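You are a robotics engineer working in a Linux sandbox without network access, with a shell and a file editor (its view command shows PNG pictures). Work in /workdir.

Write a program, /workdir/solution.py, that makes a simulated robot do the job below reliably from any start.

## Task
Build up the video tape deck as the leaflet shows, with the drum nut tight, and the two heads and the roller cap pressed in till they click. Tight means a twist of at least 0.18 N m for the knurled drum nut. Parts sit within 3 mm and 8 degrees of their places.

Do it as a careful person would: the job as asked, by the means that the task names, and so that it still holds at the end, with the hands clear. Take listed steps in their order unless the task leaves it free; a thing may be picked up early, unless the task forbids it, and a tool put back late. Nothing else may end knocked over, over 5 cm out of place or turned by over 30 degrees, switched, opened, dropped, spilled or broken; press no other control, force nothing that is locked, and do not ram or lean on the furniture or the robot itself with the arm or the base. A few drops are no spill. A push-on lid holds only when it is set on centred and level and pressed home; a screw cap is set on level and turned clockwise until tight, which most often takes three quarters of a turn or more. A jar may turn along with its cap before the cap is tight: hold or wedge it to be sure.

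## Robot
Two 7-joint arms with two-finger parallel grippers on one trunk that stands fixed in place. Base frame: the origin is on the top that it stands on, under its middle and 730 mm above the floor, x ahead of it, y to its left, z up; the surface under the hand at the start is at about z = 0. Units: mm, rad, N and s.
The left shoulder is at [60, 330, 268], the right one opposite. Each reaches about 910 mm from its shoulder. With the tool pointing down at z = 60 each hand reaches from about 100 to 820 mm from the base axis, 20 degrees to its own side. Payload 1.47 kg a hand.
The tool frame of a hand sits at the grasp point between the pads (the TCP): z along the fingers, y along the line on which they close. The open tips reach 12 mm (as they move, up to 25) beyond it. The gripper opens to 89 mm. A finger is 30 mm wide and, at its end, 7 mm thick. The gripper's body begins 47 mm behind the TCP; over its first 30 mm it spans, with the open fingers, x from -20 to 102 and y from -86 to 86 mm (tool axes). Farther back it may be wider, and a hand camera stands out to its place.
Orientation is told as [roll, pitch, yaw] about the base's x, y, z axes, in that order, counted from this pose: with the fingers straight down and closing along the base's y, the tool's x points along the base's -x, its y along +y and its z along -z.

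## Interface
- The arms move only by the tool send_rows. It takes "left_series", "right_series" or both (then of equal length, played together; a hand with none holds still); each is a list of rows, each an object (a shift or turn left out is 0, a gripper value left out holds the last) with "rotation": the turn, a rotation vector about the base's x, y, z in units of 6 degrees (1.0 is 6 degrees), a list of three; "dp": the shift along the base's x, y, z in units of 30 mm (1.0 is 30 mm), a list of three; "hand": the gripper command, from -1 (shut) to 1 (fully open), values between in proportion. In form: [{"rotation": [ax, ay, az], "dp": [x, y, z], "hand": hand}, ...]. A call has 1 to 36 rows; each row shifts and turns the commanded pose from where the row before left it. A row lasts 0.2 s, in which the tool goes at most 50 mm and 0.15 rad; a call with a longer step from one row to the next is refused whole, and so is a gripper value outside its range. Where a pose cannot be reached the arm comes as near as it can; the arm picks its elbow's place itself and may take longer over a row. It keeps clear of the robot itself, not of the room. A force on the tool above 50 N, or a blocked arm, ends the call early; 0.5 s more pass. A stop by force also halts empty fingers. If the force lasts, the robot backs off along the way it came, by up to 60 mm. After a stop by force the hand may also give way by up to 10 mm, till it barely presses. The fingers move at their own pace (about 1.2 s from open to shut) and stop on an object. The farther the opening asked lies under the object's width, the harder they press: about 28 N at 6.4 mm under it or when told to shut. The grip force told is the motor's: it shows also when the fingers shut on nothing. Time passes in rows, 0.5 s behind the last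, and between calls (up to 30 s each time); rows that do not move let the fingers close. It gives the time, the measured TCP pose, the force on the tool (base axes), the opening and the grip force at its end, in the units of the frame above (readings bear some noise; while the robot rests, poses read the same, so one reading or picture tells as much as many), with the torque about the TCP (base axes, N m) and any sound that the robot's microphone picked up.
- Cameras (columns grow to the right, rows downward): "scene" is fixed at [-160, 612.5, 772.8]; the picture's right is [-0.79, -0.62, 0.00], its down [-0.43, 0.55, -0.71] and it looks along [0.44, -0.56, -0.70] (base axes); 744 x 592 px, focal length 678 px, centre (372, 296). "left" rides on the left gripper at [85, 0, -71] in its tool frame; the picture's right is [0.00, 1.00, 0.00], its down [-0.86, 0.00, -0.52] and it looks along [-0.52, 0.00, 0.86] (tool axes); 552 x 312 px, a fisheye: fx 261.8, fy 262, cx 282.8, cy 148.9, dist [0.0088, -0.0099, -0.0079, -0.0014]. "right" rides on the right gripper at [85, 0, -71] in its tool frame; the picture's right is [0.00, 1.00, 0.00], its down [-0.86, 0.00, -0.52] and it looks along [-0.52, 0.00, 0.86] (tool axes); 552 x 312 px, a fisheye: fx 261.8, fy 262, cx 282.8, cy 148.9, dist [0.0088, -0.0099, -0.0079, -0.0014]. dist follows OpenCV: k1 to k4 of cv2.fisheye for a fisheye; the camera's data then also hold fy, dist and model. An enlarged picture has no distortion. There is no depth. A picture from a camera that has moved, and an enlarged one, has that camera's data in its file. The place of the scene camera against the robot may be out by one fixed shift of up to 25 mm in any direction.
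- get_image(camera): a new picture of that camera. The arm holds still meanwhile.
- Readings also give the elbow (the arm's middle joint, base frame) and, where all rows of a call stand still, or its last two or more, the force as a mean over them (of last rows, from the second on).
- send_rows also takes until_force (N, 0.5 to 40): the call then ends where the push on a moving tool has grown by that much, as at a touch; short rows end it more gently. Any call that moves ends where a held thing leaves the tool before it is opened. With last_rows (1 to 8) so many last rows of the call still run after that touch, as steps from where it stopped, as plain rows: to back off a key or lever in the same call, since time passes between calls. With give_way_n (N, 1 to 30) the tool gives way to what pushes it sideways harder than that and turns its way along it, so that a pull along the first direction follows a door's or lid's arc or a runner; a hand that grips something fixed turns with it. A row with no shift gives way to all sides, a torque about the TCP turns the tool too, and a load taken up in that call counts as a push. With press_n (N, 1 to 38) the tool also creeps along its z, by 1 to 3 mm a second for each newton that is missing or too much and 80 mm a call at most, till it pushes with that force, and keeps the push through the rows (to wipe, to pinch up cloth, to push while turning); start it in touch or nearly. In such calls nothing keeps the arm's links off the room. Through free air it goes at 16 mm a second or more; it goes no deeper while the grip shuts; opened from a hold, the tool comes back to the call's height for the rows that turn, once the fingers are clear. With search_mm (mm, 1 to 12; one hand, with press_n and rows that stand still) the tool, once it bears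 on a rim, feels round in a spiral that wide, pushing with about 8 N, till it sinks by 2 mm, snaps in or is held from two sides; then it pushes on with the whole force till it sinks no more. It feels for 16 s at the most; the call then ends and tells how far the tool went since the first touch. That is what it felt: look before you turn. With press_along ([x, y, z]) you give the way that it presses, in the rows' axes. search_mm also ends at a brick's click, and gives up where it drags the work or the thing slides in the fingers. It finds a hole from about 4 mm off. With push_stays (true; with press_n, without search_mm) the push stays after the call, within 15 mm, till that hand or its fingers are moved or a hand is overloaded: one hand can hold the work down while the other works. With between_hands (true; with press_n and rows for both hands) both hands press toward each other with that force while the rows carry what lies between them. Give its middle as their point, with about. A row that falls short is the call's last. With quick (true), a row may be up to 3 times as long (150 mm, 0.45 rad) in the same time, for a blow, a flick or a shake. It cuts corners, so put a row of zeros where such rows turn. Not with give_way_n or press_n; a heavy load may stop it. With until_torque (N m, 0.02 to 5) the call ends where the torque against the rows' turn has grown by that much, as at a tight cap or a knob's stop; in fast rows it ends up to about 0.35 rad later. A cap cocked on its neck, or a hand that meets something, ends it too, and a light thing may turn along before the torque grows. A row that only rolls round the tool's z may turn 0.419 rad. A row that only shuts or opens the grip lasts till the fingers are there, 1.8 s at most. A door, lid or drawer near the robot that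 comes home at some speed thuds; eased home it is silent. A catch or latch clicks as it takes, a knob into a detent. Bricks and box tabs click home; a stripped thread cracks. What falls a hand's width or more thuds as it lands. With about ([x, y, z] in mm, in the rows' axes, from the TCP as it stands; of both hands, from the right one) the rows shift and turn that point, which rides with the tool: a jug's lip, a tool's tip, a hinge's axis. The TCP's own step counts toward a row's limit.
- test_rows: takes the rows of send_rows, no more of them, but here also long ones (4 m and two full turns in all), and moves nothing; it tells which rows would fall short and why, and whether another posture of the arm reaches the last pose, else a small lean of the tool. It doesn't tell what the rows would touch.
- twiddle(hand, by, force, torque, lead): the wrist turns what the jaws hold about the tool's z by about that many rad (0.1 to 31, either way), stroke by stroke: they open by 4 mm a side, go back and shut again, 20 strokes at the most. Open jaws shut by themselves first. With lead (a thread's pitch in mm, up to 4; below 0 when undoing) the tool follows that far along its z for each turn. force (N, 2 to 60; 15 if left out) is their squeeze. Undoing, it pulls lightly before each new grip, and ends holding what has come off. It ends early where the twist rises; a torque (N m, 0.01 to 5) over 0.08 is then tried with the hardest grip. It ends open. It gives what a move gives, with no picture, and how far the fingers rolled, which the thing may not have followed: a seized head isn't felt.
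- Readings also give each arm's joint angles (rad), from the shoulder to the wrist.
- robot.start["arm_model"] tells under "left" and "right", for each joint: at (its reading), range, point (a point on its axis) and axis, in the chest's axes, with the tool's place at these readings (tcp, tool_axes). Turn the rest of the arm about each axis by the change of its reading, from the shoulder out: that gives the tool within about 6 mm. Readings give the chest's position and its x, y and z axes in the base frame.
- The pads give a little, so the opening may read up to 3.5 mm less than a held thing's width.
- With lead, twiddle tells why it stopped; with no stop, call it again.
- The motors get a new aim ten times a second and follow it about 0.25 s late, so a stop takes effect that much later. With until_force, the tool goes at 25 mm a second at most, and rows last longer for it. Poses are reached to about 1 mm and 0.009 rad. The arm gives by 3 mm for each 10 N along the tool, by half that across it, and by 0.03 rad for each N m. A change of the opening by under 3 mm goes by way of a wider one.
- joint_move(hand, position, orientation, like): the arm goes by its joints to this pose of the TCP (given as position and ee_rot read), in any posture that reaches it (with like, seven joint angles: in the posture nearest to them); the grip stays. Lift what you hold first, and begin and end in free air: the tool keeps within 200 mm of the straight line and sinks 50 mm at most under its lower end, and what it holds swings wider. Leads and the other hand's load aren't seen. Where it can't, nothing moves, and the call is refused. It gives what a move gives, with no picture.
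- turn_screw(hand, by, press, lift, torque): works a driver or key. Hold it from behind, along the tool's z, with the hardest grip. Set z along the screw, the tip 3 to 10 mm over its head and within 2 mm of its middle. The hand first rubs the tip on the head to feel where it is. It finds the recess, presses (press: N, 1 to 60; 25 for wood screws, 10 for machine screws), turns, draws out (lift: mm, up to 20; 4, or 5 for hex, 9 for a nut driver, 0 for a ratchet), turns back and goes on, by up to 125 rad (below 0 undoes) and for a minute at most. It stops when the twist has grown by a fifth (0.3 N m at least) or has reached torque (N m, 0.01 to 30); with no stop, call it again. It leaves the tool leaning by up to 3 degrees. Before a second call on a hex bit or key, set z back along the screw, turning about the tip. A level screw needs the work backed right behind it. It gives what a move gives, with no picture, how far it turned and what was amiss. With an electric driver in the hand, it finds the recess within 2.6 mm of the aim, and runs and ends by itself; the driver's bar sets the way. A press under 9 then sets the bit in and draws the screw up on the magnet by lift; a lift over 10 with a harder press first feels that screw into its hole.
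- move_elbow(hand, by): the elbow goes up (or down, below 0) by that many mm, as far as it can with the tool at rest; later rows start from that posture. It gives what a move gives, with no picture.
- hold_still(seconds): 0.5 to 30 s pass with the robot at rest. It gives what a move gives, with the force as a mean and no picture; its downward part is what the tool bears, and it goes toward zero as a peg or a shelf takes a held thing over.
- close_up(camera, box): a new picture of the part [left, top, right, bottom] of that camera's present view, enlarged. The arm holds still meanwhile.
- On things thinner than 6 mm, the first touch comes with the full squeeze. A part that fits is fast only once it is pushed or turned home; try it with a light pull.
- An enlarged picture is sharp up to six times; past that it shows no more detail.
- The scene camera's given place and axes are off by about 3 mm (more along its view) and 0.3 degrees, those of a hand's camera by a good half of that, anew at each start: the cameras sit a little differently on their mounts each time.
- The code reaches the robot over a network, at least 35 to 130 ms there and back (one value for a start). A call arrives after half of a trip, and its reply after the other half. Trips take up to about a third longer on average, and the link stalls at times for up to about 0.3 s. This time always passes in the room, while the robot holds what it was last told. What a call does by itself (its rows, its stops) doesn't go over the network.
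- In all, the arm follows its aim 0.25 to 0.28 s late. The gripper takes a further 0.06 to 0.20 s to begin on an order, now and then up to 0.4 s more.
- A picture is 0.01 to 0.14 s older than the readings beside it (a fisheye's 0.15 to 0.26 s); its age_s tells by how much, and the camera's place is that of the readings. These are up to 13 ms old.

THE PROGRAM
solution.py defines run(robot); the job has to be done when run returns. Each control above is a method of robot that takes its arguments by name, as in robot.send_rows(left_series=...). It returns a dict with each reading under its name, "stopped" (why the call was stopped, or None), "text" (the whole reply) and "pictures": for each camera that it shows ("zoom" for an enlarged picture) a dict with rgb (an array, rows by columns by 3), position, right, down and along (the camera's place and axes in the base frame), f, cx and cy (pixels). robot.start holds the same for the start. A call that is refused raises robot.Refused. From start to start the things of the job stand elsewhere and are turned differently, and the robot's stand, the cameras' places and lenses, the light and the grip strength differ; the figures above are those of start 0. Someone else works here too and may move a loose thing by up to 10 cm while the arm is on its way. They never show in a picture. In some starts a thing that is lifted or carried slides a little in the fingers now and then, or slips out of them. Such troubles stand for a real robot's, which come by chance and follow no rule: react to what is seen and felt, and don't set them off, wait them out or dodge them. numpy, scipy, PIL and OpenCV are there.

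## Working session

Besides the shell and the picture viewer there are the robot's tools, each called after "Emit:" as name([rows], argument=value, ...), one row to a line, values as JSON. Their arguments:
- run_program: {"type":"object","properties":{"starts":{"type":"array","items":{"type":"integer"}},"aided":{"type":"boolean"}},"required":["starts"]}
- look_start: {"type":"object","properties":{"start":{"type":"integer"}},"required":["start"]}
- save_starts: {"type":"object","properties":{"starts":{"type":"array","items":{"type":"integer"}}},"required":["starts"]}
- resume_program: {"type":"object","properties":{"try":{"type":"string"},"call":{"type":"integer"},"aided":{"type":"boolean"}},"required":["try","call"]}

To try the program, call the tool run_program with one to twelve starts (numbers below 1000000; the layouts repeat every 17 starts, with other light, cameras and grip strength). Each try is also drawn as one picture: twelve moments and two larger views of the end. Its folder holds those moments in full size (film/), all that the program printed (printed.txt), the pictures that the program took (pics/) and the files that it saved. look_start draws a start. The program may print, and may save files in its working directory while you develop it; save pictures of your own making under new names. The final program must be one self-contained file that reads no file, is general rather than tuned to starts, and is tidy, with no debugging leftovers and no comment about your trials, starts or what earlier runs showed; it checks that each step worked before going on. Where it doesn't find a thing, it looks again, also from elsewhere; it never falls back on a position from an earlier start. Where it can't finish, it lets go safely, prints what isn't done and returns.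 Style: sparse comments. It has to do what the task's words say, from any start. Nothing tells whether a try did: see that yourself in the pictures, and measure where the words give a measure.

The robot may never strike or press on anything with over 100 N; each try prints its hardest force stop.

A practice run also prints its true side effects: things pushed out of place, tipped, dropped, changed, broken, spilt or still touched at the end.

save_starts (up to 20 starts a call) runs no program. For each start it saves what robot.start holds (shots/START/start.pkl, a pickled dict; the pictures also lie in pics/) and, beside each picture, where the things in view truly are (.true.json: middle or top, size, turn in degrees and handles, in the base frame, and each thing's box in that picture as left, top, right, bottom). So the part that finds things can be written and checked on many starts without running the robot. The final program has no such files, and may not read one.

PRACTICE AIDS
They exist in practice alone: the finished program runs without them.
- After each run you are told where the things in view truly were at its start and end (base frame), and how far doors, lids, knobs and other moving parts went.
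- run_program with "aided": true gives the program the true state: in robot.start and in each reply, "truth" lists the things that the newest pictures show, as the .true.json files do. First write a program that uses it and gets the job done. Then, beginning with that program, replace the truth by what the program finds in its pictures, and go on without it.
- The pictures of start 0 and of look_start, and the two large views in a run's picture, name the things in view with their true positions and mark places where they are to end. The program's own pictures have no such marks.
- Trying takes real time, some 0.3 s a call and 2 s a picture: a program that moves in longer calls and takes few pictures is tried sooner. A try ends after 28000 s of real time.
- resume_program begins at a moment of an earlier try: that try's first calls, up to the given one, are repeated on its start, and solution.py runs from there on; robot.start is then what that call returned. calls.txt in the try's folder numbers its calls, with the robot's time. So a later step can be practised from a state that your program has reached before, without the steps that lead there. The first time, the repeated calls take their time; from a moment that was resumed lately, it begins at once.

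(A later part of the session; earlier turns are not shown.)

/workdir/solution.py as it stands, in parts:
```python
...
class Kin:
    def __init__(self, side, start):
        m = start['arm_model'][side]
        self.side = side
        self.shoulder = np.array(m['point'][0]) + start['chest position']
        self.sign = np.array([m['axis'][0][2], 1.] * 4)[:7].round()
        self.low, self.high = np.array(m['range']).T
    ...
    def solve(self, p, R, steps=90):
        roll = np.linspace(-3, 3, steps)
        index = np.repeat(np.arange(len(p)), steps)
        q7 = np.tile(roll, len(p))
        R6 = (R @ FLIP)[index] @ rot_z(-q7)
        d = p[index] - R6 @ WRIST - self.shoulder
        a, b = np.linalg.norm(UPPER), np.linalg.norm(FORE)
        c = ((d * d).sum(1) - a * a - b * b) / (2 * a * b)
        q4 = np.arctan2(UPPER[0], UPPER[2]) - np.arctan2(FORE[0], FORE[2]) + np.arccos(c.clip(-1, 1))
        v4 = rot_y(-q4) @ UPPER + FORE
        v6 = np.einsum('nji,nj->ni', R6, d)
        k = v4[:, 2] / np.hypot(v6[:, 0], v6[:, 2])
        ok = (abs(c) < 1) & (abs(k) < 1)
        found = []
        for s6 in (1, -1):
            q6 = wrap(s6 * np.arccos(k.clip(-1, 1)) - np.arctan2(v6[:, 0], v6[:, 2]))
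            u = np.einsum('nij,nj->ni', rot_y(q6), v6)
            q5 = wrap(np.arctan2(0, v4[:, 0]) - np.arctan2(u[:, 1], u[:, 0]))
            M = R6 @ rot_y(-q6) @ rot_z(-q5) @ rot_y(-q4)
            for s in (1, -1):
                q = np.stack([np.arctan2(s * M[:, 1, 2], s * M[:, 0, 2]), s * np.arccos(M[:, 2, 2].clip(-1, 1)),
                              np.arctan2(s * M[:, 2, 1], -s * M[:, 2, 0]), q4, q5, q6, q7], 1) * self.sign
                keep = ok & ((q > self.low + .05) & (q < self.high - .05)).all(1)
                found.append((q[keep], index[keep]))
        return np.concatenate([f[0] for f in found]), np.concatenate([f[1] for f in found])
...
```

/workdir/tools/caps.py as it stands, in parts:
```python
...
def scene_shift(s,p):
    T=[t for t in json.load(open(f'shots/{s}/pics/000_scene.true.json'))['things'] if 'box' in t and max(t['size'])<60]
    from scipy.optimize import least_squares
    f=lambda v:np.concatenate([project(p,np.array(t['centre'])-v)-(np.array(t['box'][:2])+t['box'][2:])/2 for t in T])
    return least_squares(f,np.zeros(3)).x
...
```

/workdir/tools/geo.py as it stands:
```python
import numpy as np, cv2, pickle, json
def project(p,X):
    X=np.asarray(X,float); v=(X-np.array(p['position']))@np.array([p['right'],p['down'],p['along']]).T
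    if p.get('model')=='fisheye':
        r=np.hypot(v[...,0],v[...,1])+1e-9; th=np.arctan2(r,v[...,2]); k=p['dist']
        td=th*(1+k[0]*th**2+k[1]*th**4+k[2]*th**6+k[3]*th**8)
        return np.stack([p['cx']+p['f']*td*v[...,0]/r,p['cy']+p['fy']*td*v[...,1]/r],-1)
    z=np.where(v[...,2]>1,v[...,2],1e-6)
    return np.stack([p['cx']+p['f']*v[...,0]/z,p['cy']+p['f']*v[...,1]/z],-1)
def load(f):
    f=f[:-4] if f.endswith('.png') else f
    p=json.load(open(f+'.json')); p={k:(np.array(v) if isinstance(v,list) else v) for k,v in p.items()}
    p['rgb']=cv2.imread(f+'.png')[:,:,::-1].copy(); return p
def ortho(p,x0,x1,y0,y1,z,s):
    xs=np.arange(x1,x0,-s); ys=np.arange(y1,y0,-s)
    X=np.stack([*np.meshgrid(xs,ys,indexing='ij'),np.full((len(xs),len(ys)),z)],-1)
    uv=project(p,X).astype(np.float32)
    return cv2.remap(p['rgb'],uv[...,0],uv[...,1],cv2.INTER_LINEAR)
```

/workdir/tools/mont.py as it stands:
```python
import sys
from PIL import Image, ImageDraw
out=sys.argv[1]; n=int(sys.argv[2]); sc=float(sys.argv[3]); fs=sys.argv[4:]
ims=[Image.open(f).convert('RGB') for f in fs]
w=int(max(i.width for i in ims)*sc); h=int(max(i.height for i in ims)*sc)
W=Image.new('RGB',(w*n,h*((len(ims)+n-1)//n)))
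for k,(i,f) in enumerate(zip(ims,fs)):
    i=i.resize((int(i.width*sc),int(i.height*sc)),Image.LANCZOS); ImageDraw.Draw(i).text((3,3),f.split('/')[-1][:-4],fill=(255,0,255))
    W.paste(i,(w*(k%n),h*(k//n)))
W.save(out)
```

View /workdir/out/m.png

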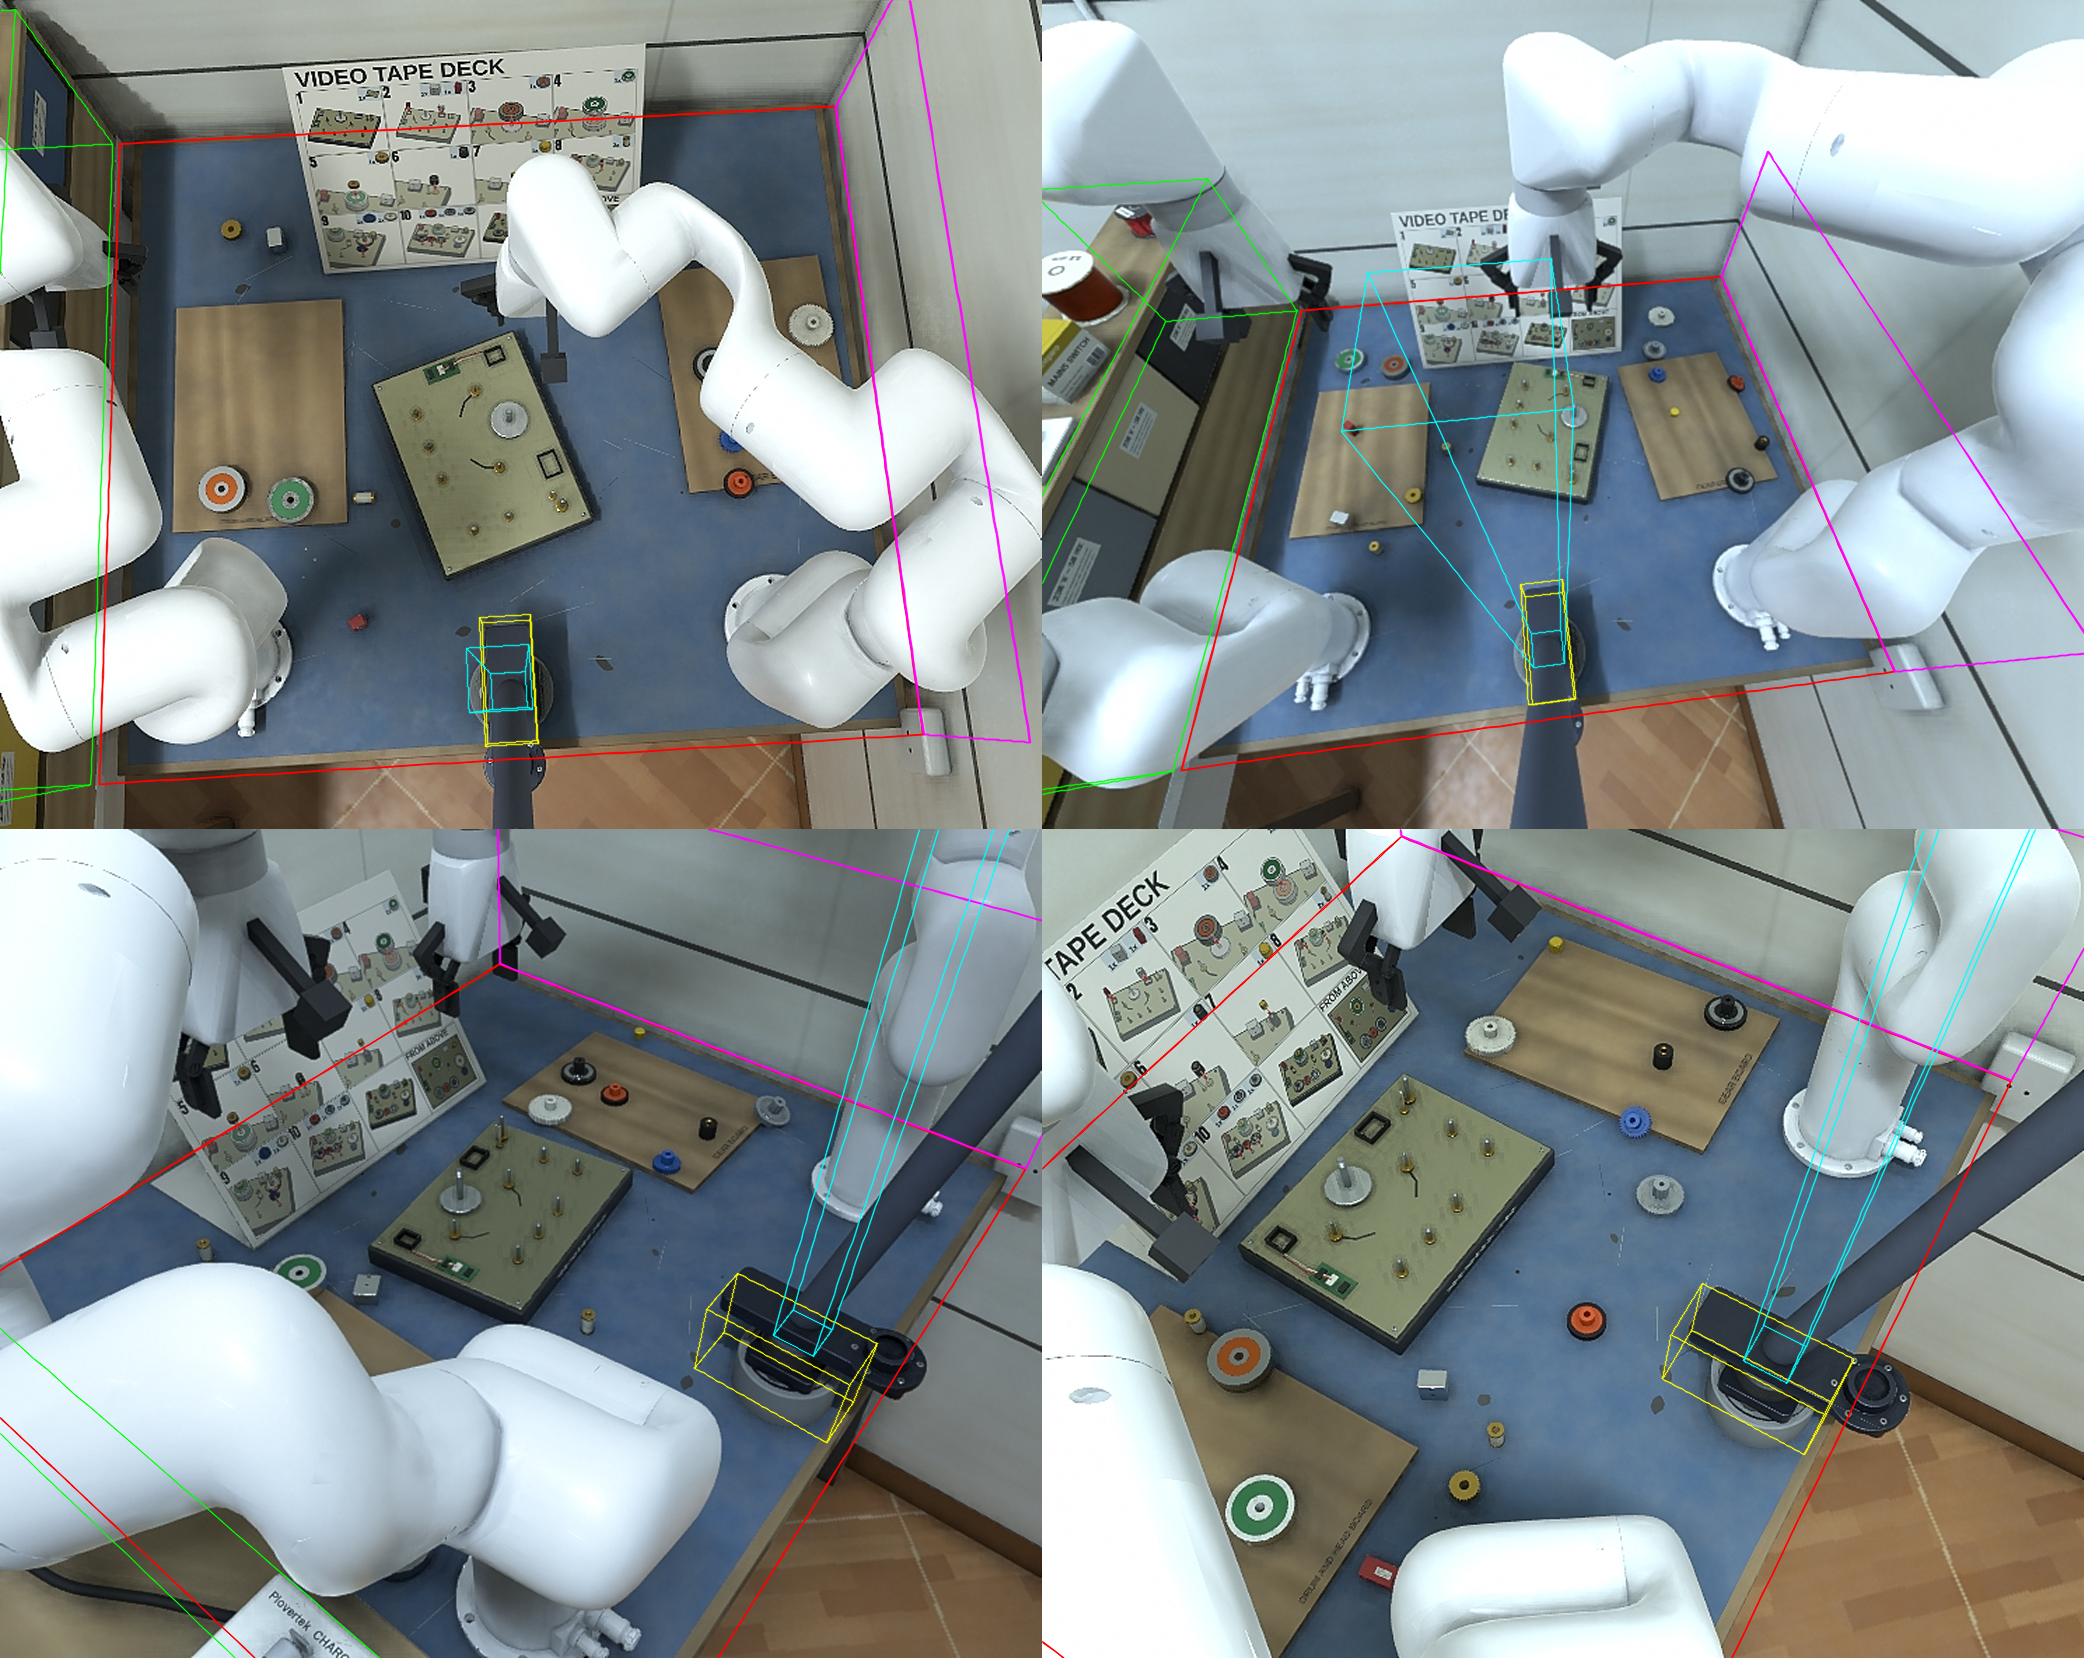

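```bash
cd /workdir; cat > src/a_head.py <<'E'
"""Builds up the video tape deck as its leaflet shows. Lengths in mm, angles in rad."""
import cv2
import numpy as np
from scipy import ndimage
from scipy.spatial.transform import Rotation

UP = np.array([0., 0., 1.])
DOWN = np.diag([-1., 1., -1.])
DEG = np.pi / 180


class Trouble(Exception):
    """A step did not work out."""


def unit(v):
    v = np.asarray(v, float)
    return v / (np.linalg.norm(v, axis=-1, keepdims=True) + 1e-12)


def wrap(a):
    return (a + np.pi) % (2 * np.pi) - np.pi


def rot_y(a):
    c, s, o = np.cos(a), np.sin(a), np.zeros_like(a, float)
    return np.stack([c, o, s, o, o + 1, o, -s, o, c], -1).reshape(np.shape(a) + (3, 3))


def rot_z(a):
    c, s, o = np.cos(a), np.sin(a), np.zeros_like(a, float)
    return np.stack([c, -s, o, s, c, o, o, o, o + 1], -1).reshape(np.shape(a) + (3, 3))


def turn(vector):
    return Rotation.from_rotvec(vector).as_matrix()


def turn_vector(R):
    return Rotation.from_matrix(R).as_rotvec()


def align(a, b):
    """The least turn that takes direction a to direction b."""
    axis = np.cross(a, b)
    if np.linalg.norm(axis) < 1e-6:
        axis = np.cross(a, [.6, .8, .01]) * 1e-9
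    return turn(axis / np.linalg.norm(axis) * np.arctan2(np.linalg.norm(axis), np.dot(a, b)))


def pose(p=(0, 0, 0), R=np.eye(3)):
    T = np.eye(4)
    T[:3, :3], T[:3, 3] = R, p
    return T


def inverse(T):
    return pose(-T[:3, :3].T @ T[:3, 3], T[:3, :3].T)


def apply(T, points):
    return np.asarray(points, float) @ T[:3, :3].T + T[:3, 3]


def shifted(T, by):
    return pose(T[:3, 3] + by, T[:3, :3])


def heading(T):
    return np.arctan2(T[1, 0], T[0, 0])


def lean(T):
    return np.arccos(np.clip(T[2, 2], -1, 1))


E
cat > src/d_arm.py <<'E'
# ---------------------------------------------------------------- the arms' geometry

UPPER, FORE, WRIST = np.array([52.5, 0, 293]), np.array([-77.5, 0, 342.5]), np.array([-76, 0, 246.8])
FLIP = np.diag([-1., -1., 1.])
CAMERA_ON_TOOL = pose([85, 0, -71], np.array([[0, -.856, -.517], [1, 0, 0], [0, -.517, .856]]))
LINKS = [  # link, two ends and radius of each capsule of the right arm; the left is its mirror image
    (0, (0, 0, -220), (0, 0, -100), 52), (0, (0, -20, -50), (0, -25, 0), 50), (0, (0, 10, 0), (0, 40, 0), 52),
    (1, (0, 85, 0), (0, 85, 100), 50), (1, (0, 40, 120), (0, 0, 135), 50),
    (2, (0, 0, 180), (30, 0, 260), 48), (2, (52, 20, 293), (52, -45, 293), 48),
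    (3, (0, -87, 0), (-70, -85, 60), 48), (3, (-77, -40, 70), (-77, 0, 75), 48), (3, (-77, 0, 110), (-77, 0, 185), 47),
    (4, (0, -25, -130), (0, -62, -85), 34), (4, (0, -62, -55), (0, -55, 0), 39),
    (5, (0, -20, 0), (0, 18, 0), 42), (5, (-35, 10, -2), (-76, 0, -5), 42), (5, (-76, 0, 25), (-76, 0, 70), 41)]


def balls_along(a, b, radius, gap):
    a, b = np.array(a, float), np.array(b, float)
    centres = np.linspace(a, b, int(np.ceil(np.linalg.norm(b - a) / gap)) + 1)
    return np.c_[centres, np.full(len(centres), radius)]


def tip_reach(width):
    """How far the fingertips reach beyond the TCP at this opening."""
    return np.interp(width, [0, 20, 40, 60, 75, 89], [25, 25, 23.5, 20.5, 17, 12])


def hand_balls(width):
    """Balls (x, y, z, radius in tool axes) that cover the hand at this opening."""
    tip, half = tip_reach(width), width / 2
    balls = [balls_along((0, 0, -150), (0, 0, -105), 40, 25), balls_along((0, -25, -75), (0, 25, -75), 30, 25),
             balls_along((85, 0, -71), (30, 0, -125), 14, 18), [[88, 0, -72, 25]]]
    for s in (-1, 1):
        for z in (3, 12, 22):
            balls.append(balls_along((-11.5, s * (half + 3.5), tip - z), (11.5, s * (half + 3.5), tip - z), 4.2, 8))
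        balls.append(balls_along((-7, s * (half + 10), tip - 35), (7, s * (half + 10), tip - 35), 10, 14))
        balls.append(balls_along((0, s * (half + 17), tip - 55), (0, s * (half + 26), tip - 75), 18, 22))
    return np.vstack(balls)


class Solids:
    """Boxes and upright cylinders that the arms have to keep clear of."""

    def __init__(self, boxes=(), cylinders=()):
        self.boxes, self.cylinders = list(boxes), list(cylinders)

    def __add__(self, other):
        return Solids(self.boxes + other.boxes, self.cylinders + other.cylinders)

    def add_box(self, low, high, T=np.eye(4)):
        low, high = np.array(low, float), np.array(high, float)
        self.boxes.append((inverse(T @ pose((low + high) / 2)), (high - low) / 2))

    def add_cylinder(self, x, y, radius, top):
        self.cylinders.append((x, y, radius, top))

    def distance(self, points):
        flat = points.reshape(-1, 3)
        best = np.full(len(flat), 200.)
        for T, half in self.boxes:
            d = abs(apply(T, flat)) - half
            outside = np.maximum(d, 0)
            inside = np.minimum(np.maximum(np.maximum(d[:, 0], d[:, 1]), d[:, 2]), 0)
            best = np.minimum(best, np.sqrt(np.einsum('ij,ij->i', outside, outside)) + inside)
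        if self.cylinders:
            low = flat[:, 2] < max(c[3] for c in self.cylinders) + 90
            near, gap = flat[low], best[low]
            for x, y, radius, top in self.cylinders:
                a, b = np.hypot(near[:, 0] - x, near[:, 1] - y) - radius, near[:, 2] - top
                gap = np.minimum(gap, np.where((a > 0) & (b > 0), np.hypot(a, b), np.maximum(a, b)))
            best[low] = gap
        return best.reshape(points.shape[:-1])


class Arm:
    """Kinematics and shape of one arm."""

    def __init__(self, side, start):
        model = start['arm_model'][side]
        self.side = side
        self.shoulder = np.array(model['point'][0]) + start['chest position']
        self.mirror = round(model['axis'][0][2])
        self.sign = np.array([self.mirror, 1.] * 4)[:7]
        self.low, self.high = np.array(model['range']).T
        self.links = [np.vstack([balls_along(a, b, r, 42) for k, a, b, r in LINKS if k == link])
                      * [1, self.mirror, 1, 1] for link in range(6)]

    def frames(self, q):
        q = np.atleast_2d(q) * self.sign
        R = [rot_z(q[:, 0])]
        for j in range(1, 7):
            R.append(R[-1] @ (rot_y if j % 2 else rot_z)(q[:, j]))
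        R[6] = R[6] @ FLIP
        shoulder = np.tile(self.shoulder, (len(q), 1))
        elbow = shoulder + R[2] @ UPPER
        wrist = elbow + R[3] @ FORE
        return R, [shoulder, shoulder, shoulder, elbow, wrist, wrist, wrist + R[5] @ WRIST]

    def tool(self, q):
        R, t = self.frames(q)
        return pose(t[6][0], R[6][0])

    def postures(self, poses, steps=72):
        """All postures that reach these tool poses, sampled over the last joint, and which pose each is for."""
        poses = np.asarray(poses)
        index = np.repeat(np.arange(len(poses)), steps)
        q7 = np.tile(np.linspace(-2.85, 2.85, steps), len(poses))
        R6 = (poses[:, :3, :3] @ FLIP)[index] @ rot_z(-q7)
        d = poses[index, :3, 3] - R6 @ WRIST - self.shoulder
        a, b = np.linalg.norm(UPPER), np.linalg.norm(FORE)
        bend = ((d * d).sum(1) - a * a - b * b) / (2 * a * b)
        q4 = np.arctan2(UPPER[0], UPPER[2]) - np.arctan2(FORE[0], FORE[2]) + np.arccos(bend.clip(-1, 1))
        v4, v6 = rot_y(-q4) @ UPPER + FORE, np.einsum('nji,nj->ni', R6, d)
        k = v4[:, 2] / np.hypot(v6[:, 0], v6[:, 2])
        ok = (abs(bend) < .99) & (abs(k) < 1)
        index, q4, q7, R6, v4, v6, k = (v[ok] for v in (index, q4, q7, R6, v4, v6, k))
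        found, owner = [], []
        for s6 in (1, -1):
            q6 = wrap(s6 * np.arccos(k) - np.arctan2(v6[:, 0], v6[:, 2]))
            u = np.einsum('nij,nj->ni', rot_y(q6), v6)
            q5 = wrap(np.arctan2(0, v4[:, 0]) - np.arctan2(u[:, 1], u[:, 0]))
            M = R6 @ rot_y(-q6) @ rot_z(-q5) @ rot_y(-q4)
            for s in (1, -1):
                q = np.stack([np.arctan2(s * M[:, 1, 2], s * M[:, 0, 2]), s * np.arccos(M[:, 2, 2].clip(-1, 1)),
                              np.arctan2(s * M[:, 2, 1], -s * M[:, 2, 0]), q4, q5, q6, q7], 1) * self.sign
                keep = self.room_to_limits(q) > .12
                found.append(q[keep])
                owner.append(index[keep])
        return np.concatenate(found), np.concatenate(owner)

    def room_to_limits(self, q):
        return np.minimum(q - self.low, self.high - q).min(-1)

    def follow(self, q, goals, steps=8):
        """The postures along straight tool moves from q to goals, as the robot's least-motion rule gives them."""
        q, goals = np.array(q, ndmin=2), np.array(goals, ndmin=3)
        R, t = self.frames(q)
        p0, R0 = t[6], R[6]
        twist = turn_vector(goals[:, :3, :3] @ R0.transpose(0, 2, 1))
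        trail = []
        for share in np.r_[1:steps + 1, steps] / steps:
            aim = turn(twist * share) @ R0
            error = np.c_[(p0 + (goals[:, :3, 3] - p0) * share - t[6]) / 1000, turn_vector(aim @ R[6].transpose(0, 2, 1))]
            axes = np.stack([R[j][:, :, 1 if j % 2 else 2] * self.sign[j] for j in range(7)], 1)
            J = np.concatenate([np.cross(axes, t[6][:, None] - np.stack(t, 1)) / 1000, axes], 2)
            q = q + (J @ np.linalg.solve(J.transpose(0, 2, 1) @ J + 1e-5 * np.eye(6), error[..., None]))[..., 0]
            R, t = self.frames(q)
            trail.append(q)
        return np.stack(trail, 1), np.linalg.norm(t[6] - goals[:, :3, 3], axis=1)

    def balls(self, q, hand):
        """Centres (posture, ball, 3), radii and link numbers of the balls that cover arm and hand."""
        R, t = self.frames(q)
        shapes = self.links + [hand]
        centres = [s[:, :3] @ R[j].transpose(0, 2, 1) + t[j][:, None] for j, s in enumerate(shapes)]
        return (np.concatenate(centres, 1), np.concatenate([s[:, 3] for s in shapes]),
                np.repeat(np.arange(7), [len(s) for s in shapes]))


def ball_gap(a, ra, b, rb):
    """Least gap, for each posture, between two sets of balls."""
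    square = (a * a).sum(-1)[..., :, None] + (b * b).sum(-1)[..., None, :] - 2 * a @ np.swapaxes(b, -1, -2)
    return (np.sqrt(np.maximum(square, 0)) - ra[:, None] - rb).min((-1, -2))


class Space:
    """Where one arm, with its hand and load, may go among the solids and the other arm."""

    def __init__(self, arm, hand, solids, other):
        self.arm, self.hand, self.solids, self.other = arm, hand, solids, other

    def clearance(self, q, with_fingers=True):
        shape = np.shape(q)[:-1]
        q = np.reshape(q, (-1, 7))
        if not len(q):
            return np.zeros(shape)
        c, r, link = self.arm.balls(q, self.hand if with_fingers else self.hand[self.hand[:, 3] > 12])
        moving = link > 0
        gap = (self.solids.distance(c[:, moving]) - r[moving] - np.where(link[moving] < 6, 6, 0)).min(1)
        bulky = (r > 12) | (np.arange(len(r)) % 4 == 0)
        gap = np.minimum(gap, ball_gap(c[:, moving & bulky], r[moving & bulky], *self.other) - 25)
        for first, second, slack in ((link < 2, link > 3, 8), (link < 4, link == 6, 8), (link < 1, link == 3, 0),
                                     (link == 4, (link == 6) & (r < 35), 0)):
            gap = np.minimum(gap, ball_gap(c[:, first], r[first], c[:, second & bulky], r[second & bulky]) - slack)
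        return gap.reshape(shape)

    def passable(self, a, b, margin):
        """Whether the straight joint move from a to b is clear and keeps near the tool's straight line."""
        q = np.linspace(a, b, int(abs(b - a).max() / .06) + 3)
        tcp = self.arm.frames(q)[1][6]
        share = ((tcp - tcp[0]) @ unit(tcp[-1] - tcp[0])).clip(0, np.linalg.norm(tcp[-1] - tcp[0]))
        astray = np.linalg.norm(tcp - tcp[0] - share[:, None] * unit(tcp[-1] - tcp[0]), axis=1)
        if astray.max() > 150 or tcp[:, 2].min() < min(tcp[0, 2], tcp[-1, 2]) - 35:
            return False
        if len(q) > 12 and self.clearance(q[3:-3:5]).min() < min(margin, 0):
            return False
        gap = self.clearance(q)
        way = np.linspace(0, abs(b - a).max(), len(q))
        needed = np.minimum(margin, np.minimum(gap[0] - 1 + 25 * way, gap[-1] - 1 + 25 * way[::-1]))
        return bool((gap >= needed).all())

    def route(self, start, goal, margin=15, rounds=500):
        """Postures after start, joined by clear joint moves, that end at goal; None if there are none."""
        if self.passable(start, goal, margin):
            return [goal]
        rng = np.random.default_rng(0)
        trees = [[[start]], [[goal]]]
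        for attempt in range(rounds):
            mine, theirs = trees[attempt % 2], trees[1 - attempt % 2]
            aim = start + (goal - start) * rng.random() + rng.normal(size=7) * min(.25 + attempt / 150, 1.2)
            branch = min(mine, key=lambda path: np.linalg.norm(path[-1] - aim))
            step = aim - branch[-1]
            q = np.clip(branch[-1] + step * min(1, 1.2 / np.linalg.norm(step)), self.arm.low + .15, self.arm.high - .15)
            if self.clearance(q) < margin or not self.passable(branch[-1], q, margin):
                continue
            mine.append(branch + [q])
            for far in sorted(theirs, key=lambda path: np.linalg.norm(path[-1] - q))[:3]:
                if self.passable(q, far[-1], margin):
                    path = mine[-1] + far[::-1]
                    return self.shorten(path[::-1] if attempt % 2 else path, margin)
        return None

    def shorten(self, path, margin):
        kept, i = [], 0
        while i < len(path) - 1:
            i = next(j for j in range(len(path) - 1, i, -1) if j == i + 1 or self.passable(path[i], path[j], margin))
            kept.append(path[i])
        return kept


E
cat > src/dev_explore.py <<'E'
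import json
np.set_printoptions(precision=3,suppress=True,linewidth=200)
class Dev:
    def __init__(s,robot,left=480,right=-500):
        s.r=robot; s.last=robot.start; s.arms={h:Arm(h,robot.start) for h in('left','right')}; s.log=[]
        s.S=Solids(); S=s.S
        S.add_box((-2000,-2000,-100),(2000,2000,60)); S.add_box((-2000,-2000,0),(2000,right,2000)); S.add_box((-2000,left,0),(2000,2000,400)); S.add_box((720,-2000,0),(2000,2000,2000))
        S.add_box((-200,-45,0),(90,45,120)); S.add_box((-300,-40,0),(25,40,1200)); S.add_box((510,-270,0),(800,270,120));S.add_box((560,-270,0),(800,270,280))
        s.n=0
    def q(s,h): return np.array(s.last[h+'_joint angles'])
    def T(s,h): return pose(s.last[h+'_position'],Rotation.from_euler('xyz',s.last[h+'_ee_rot']).as_matrix()@DOWN)
    def space(s,h):
        o='left' if h=='right' else 'right'; c,r,_=s.arms[o].balls(s.q(o),hand_balls(s.last[o+'_width']))
        return Space(s.arms[h],hand_balls(s.last[h+'_width']),s.S,(c[0][r>12],r[r>12]))
    def go(s,h,poses):
        import time; t0=time.time()
        poses=np.array(poses,ndmin=3); A=s.arms[h]; sp=s.space(h); Q,ix=A.postures(poses); cl=sp.clearance(Q)
        cost=np.linalg.norm(Q-s.q(h),axis=1)+np.maximum(40-cl,0)/15; cost[cl<8]=1e9
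        for k in np.argsort(cost)[:3]:
            if cost[k]>1e8: break
            path=sp.route(s.q(h),Q[k])
            if path is None: print('no route'); continue
            print('go',h,len(Q),'cl %.0f'%cl[k],'legs',len(path),'t %.1f'%(time.time()-t0),Q[k])
            try:
                for q in path:
                    T=A.tool(q)
                    s.last=s.r.joint_move(hand=h,position=T[:3,3].tolist(),orientation=Rotation.from_matrix(T[:3,:3]@DOWN).as_euler('xyz').tolist(),like=q.tolist())
                    if s.last['stopped']: print('STOP',s.last['stopped']); return False
                    if abs(s.q(h)-q).max()>.05: print('  differs',s.q(h)-q)
                return True
            except s.r.Refused as e: print('refused',e)
        print('FAILED',h,poses[0][:3,3],len(Q)); return False
    def grip(s,h,w):
        s.last=s.r.send_rows(**{h+'_series':[{'hand':w/89*2-1}]+[{}]*3}); print('width',w,s.last[h+'_width'])
    def shot(s,cam,X,size,tag=''):
        if cam=='scene':
            p=s.r.start['pictures']['scene']; v=np.array([p['right'],p['down'],p['along']])@(X-p['position']); u=np.array([p['cx'],p['cy']])+p['f']*v[:2]/v[2]; h=size/2/v[2]*p['f']
        else:
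            v=apply(inverse(s.T(cam)@CAMERA_ON_TOOL),X); r=np.hypot(v[0],v[1]); u=np.array([282.8,148.9])+262*np.arctan2(r,v[2])*v[:2]/r; h=size/2/np.linalg.norm(v)*262
        try: r=s.r.close_up(camera=cam,box=[float(x) for x in (u[0]-h,u[1]-h,u[0]+h,u[1]+h)])
        except s.r.Refused as e: print('zoom refused',u,h,e); return
        s.note(r,cam,tag,[*(u-h),*(u+h)])
    def full(s,cam,tag=''): s.note(s.r.get_image(camera=cam),cam,tag,None)
    def note(s,r,cam,tag,box):
        p=dict(list(r['pictures'].values())[0]); name='p%03d'%s.n; s.n+=1
        cv2.imwrite(name+'.png',p.pop('rgb')[:,:,::-1])
        p.update(cam=cam,tag=tag,box=box,left=s.T('left'),right_=s.T('right'),lw=s.last['left_width'],rw=s.last['right_width'],truth=r.get('truth'))
        json.dump({k:(v.tolist() if isinstance(v,np.ndarray) else v) for k,v in p.items()},open(name+'.json','w'))
def viewer(X,dist,az,el):
    d=np.array([np.cos(az)*np.cos(el),np.sin(az)*np.cos(el),-np.sin(el)]); right=np.array([-np.sin(az),np.cos(az),0])
    return pose(np.array(X)-dist*d,np.c_[right,np.cross(d,right),d])@inverse(CAMERA_ON_TOOL)
E
cat src/a_head.py src/d_arm.py src/dev_explore.py > solution.py; cat >> solution.py <<'E'
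def run(robot):
    D=Dev(robot)
    D.go('right',[pose([330,-280,250],rot_z(a)@DOWN) for a in (0,.5,-.5)])
    c=np.array(robot.start['pictures']['scene']['position']); X=np.array([330,60,250.])
    d=unit(c-X); z=unit(np.cross(np.cross(d,-UP),d))
    z=-z if z[2]>0 else z
    z=np.array([0,-1.,0]); z=unit(z-d*(d@z))
    for name,R in (('front',np.c_[d,np.cross(z,d),z]),('side',np.c_[np.cross(d,z),d,z])):
        if D.go('left',[pose(X,R),pose(X,R@FLIP)]):
            for w in (89,55,20):
                D.grip('left',w); D.shot('scene',X-z*50,200,name)
                if name=='side': break
            D.shot('scene',X-z*170,330,name)
    D.grip('left',89)
    D.go('left',[pose([330,280,300],rot_z(a)@DOWN) for a in (0,.5,-.5)])
    for az,p in ((90,(300,200,350)),(60,(350,150,450)),(130,(300,100,450))):
        if D.go('left',[pose(p,rot_z(az*DEG)@rot_y(-.6)@DOWN)]): D.full('left','shelf')
    D.go('left',[pose([330,280,300],rot_z(a)@DOWN) for a in (0,.5,-.5)])
    for az,p in ((130,(250,-200,200)),(180,(300,-100,200)),(-90,(300,-250,200)),(-30,(400,-250,200))):
        if D.go('right',[pose(p,rot_z(az*DEG)@rot_y(-.4)@DOWN)]): D.full('right','room')
E
```

```text
(no output)
```

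Emit:
run_program(starts=[4], aided=true)

```text
start 4: the program ran to its end; ended at 46 s after 30 calls; force stops 0; side effects: none; picture: runs/005_start4/film.png
truly, at the start (base frame, mm): video tape deck middle [394.0, 14.0, 42.0], turned -82.0 degrees; large white gear middle [415.0, -224.0, 19.0], turned 139.0 degrees; small blue gear middle [211.0, -337.0, 19.0], turned 71.0 degrees; grey reel table middle [488.0, -424.0, 20.0], turned -149.0 degrees; black reel table middle [367.0, -311.0, 22.0], turned -109.0 degrees; orange clutch wheel middle [321.0, -177.0, 17.0], turned 57.0 degrees; dull lower drum middle [249.0, 235.0, 18.0], turned -164.0 degrees; green-topped head drum middle [421.0, 435.0, 13.0], turned 40.0 degrees; white guide roller middle [333.0, 296.0, 22.0], turned -170.0 degrees; white guide roller middle [318.0, 381.0, 22.0], turned 12.0 degrees; rubber pinch roller middle [180.0, 2.0, 11.0], turned 157.0 degrees; knurled drum nut middle [580.0, 267.0, 7.0], turned -179.0 degrees; red erase head middle [240.0, 342.0, 24.0], turned 38.0 degrees; silver sound head middle [274.0, 436.0, 15.0], turned -155.0 degrees; yellow roller cap middle [243.0, -204.0, 15.0], turned 112.0 degrees; tape deck leaflet middle [650.0, -11.0, 133.0], turned -89.0 degrees
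truly, at the end (base frame, mm): video tape deck middle [394.0, 14.0, 42.0], turned -82.0 degrees; large white gear middle [415.0, -224.0, 19.0], turned 139.0 degrees; small blue gear middle [211.0, -337.0, 19.0], turned 71.0 degrees; grey reel table middle [488.0, -424.0, 20.0], turned -149.0 degrees; black reel table middle [367.0, -311.0, 22.0], turned -109.0 degrees; orange clutch wheel middle [321.0, -177.0, 17.0], turned 57.0 degrees; dull lower drum middle [249.0, 235.0, 18.0], turned -164.0 degrees; green-topped head drum middle [421.0, 435.0, 13.0], turned 40.0 degrees; white guide roller middle [333.0, 296.0, 22.0], turned -170.0 degrees; white guide roller middle [318.0, 381.0, 22.0], turned 12.0 degrees; rubber pinch roller middle [180.0, 2.0, 11.0], turned 157.0 degrees; knurled drum nut middle [580.0, 267.0, 7.0], turned -179.0 degrees; red erase head middle [240.0, 342.0, 24.0], turned 38.0 degrees; silver sound head middle [274.0, 436.0, 15.0], turned -155.0 degrees; yellow roller cap middle [243.0, -204.0, 15.0], turned 112.0 degrees; gear board middle [353.0, -296.0, 5.0], turned -95.0 degrees
go right 278 cl 55 legs 1 t 0.1 [-0.086 -0.729  0.215  2.58   0.149  1.283 -2.609]
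go left 235 cl 50 legs 1 t 0.0 [ 0.093 -0.349  0.054  2.861  1.702  1.405 -0.04 ]
width 89 88.7
width 55 54.8
width 20 20.1
go left 238 cl 12 legs 1 t 0.0 [-0.517 -0.44   0.639  2.869  1.786  1.635  1.565]
  differs [ 0.06   0.016 -0.054  0.002 -0.008 -0.029 -0.006]
width 89 88.2
width 89 88.2
go left 303 cl 57 legs 1 t 0.1 [-0.738 -0.93   0.596  2.41   0.466  1.569  2.288]
go left 99 cl 79 legs 1 t 0.0 [ 0.258 -0.438  0.479  2.11  -0.274  1.802 -0.923]
go left 59 cl 81 legs 1 t 0.0 [ 0.264 -0.37   0.528  1.813 -0.409  1.779 -1.405]
go left 88 cl 90 legs 1 t 0.0 [ 0.389  0.137  0.471  1.245 -0.087  2.373 -0.04 ]
go left 303 cl 55 legs 1 t 0.0 [ 0.352 -0.719 -0.121  2.44  -0.081  1.417 -2.368]
go right 106 cl 48 legs 1 t 0.0 [-0.347 -0.837  0.49   2.715  0.644  1.531  0.682]
go right 80 cl 95 legs 1 t 0.0 [-0.325 -0.263  0.873  2.274  0.391  1.422  0.361]
go right 99 cl 52 legs 1 t 0.0 [ 0.095 -0.642  0.464  2.651 -0.091  1.262 -1.084]
go right 89 cl 40 legs 1 t 0.0 [ 0.08  -0.595  0.296  2.744 -0.211  0.722 -2.127]
```

```bash
cd /workdir; ls runs/005_start4; cat > /tmp/a.py <<'E'
import sys; sys.path.insert(0,'tools')
from geo import *
exec(open('src/a_head.py').read()+open('src/d_arm.py').read())
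ims=[]
for n in [0,1,2,3,4,5]:
    p=load(f'runs/005_start4/p{n:03d}'); T=p['left']; im=p['rgb']
    # align by eye-free shift: grid in the tool plane
    ax=1 if p['tag']=='front' else 0
    from caps import scene_shift
    sh=scene_shift(4,pickle.load(open('shots/4/start.pkl','rb'))['pictures']['scene'])
    for z in range(-340,41,20):
        X=np.zeros((2,3));X[:,2]=z;X[:,ax]=[-120,120]; u=project(p,apply(T,X)-sh).astype(int); cv2.line(im,tuple(u[0]),tuple(u[1]),(255,0,0) if z%100==0 else (120,120,255),1)
    for y in range(-120,121,20):
        X=np.zeros((2,3));X[:,ax]=y;X[:,2]=[-340,40]; u=project(p,apply(T,X)-sh).astype(int); cv2.line(im,tuple(u[0]),tuple(u[1]),(255,0,0) if y==0 else (120,120,255),1)
    if n in(0,2,4):
      for b in hand_balls(p['lw']):
        X=apply(T,b[:3])-sh; cv2.circle(im,tuple(project(p,X).astype(int)),int(b[3]*p['f']/((X-p['position'])@p['along'])),(0,255,0),1)
    ims.append(im)
cv2.imwrite('out/m.png',np.vstack([np.hstack(ims[:3]),np.hstack(ims[3:])])[:,:,::-1])
E
python3 /tmp/a.py; python3 tools/mont.py out/m2.png 4 1 runs/005_start4/p00[6-9].png runs/005_start4/p01?.png
```

```text
calls.txt
film
film.png
p000.json
p000.png
p001.json
p001.png
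p002.json
p002.png
p003.json
p003.png
p004.json
p004.png
p005.json
p005.png
p006.json
p006.png
p007.json
p007.png
p008.json
p008.png
p009.json
p009.png
p010.json
p010.png
p011.json
p011.png
p012.json
p012.png
pics
printed.txt
solution.py
```

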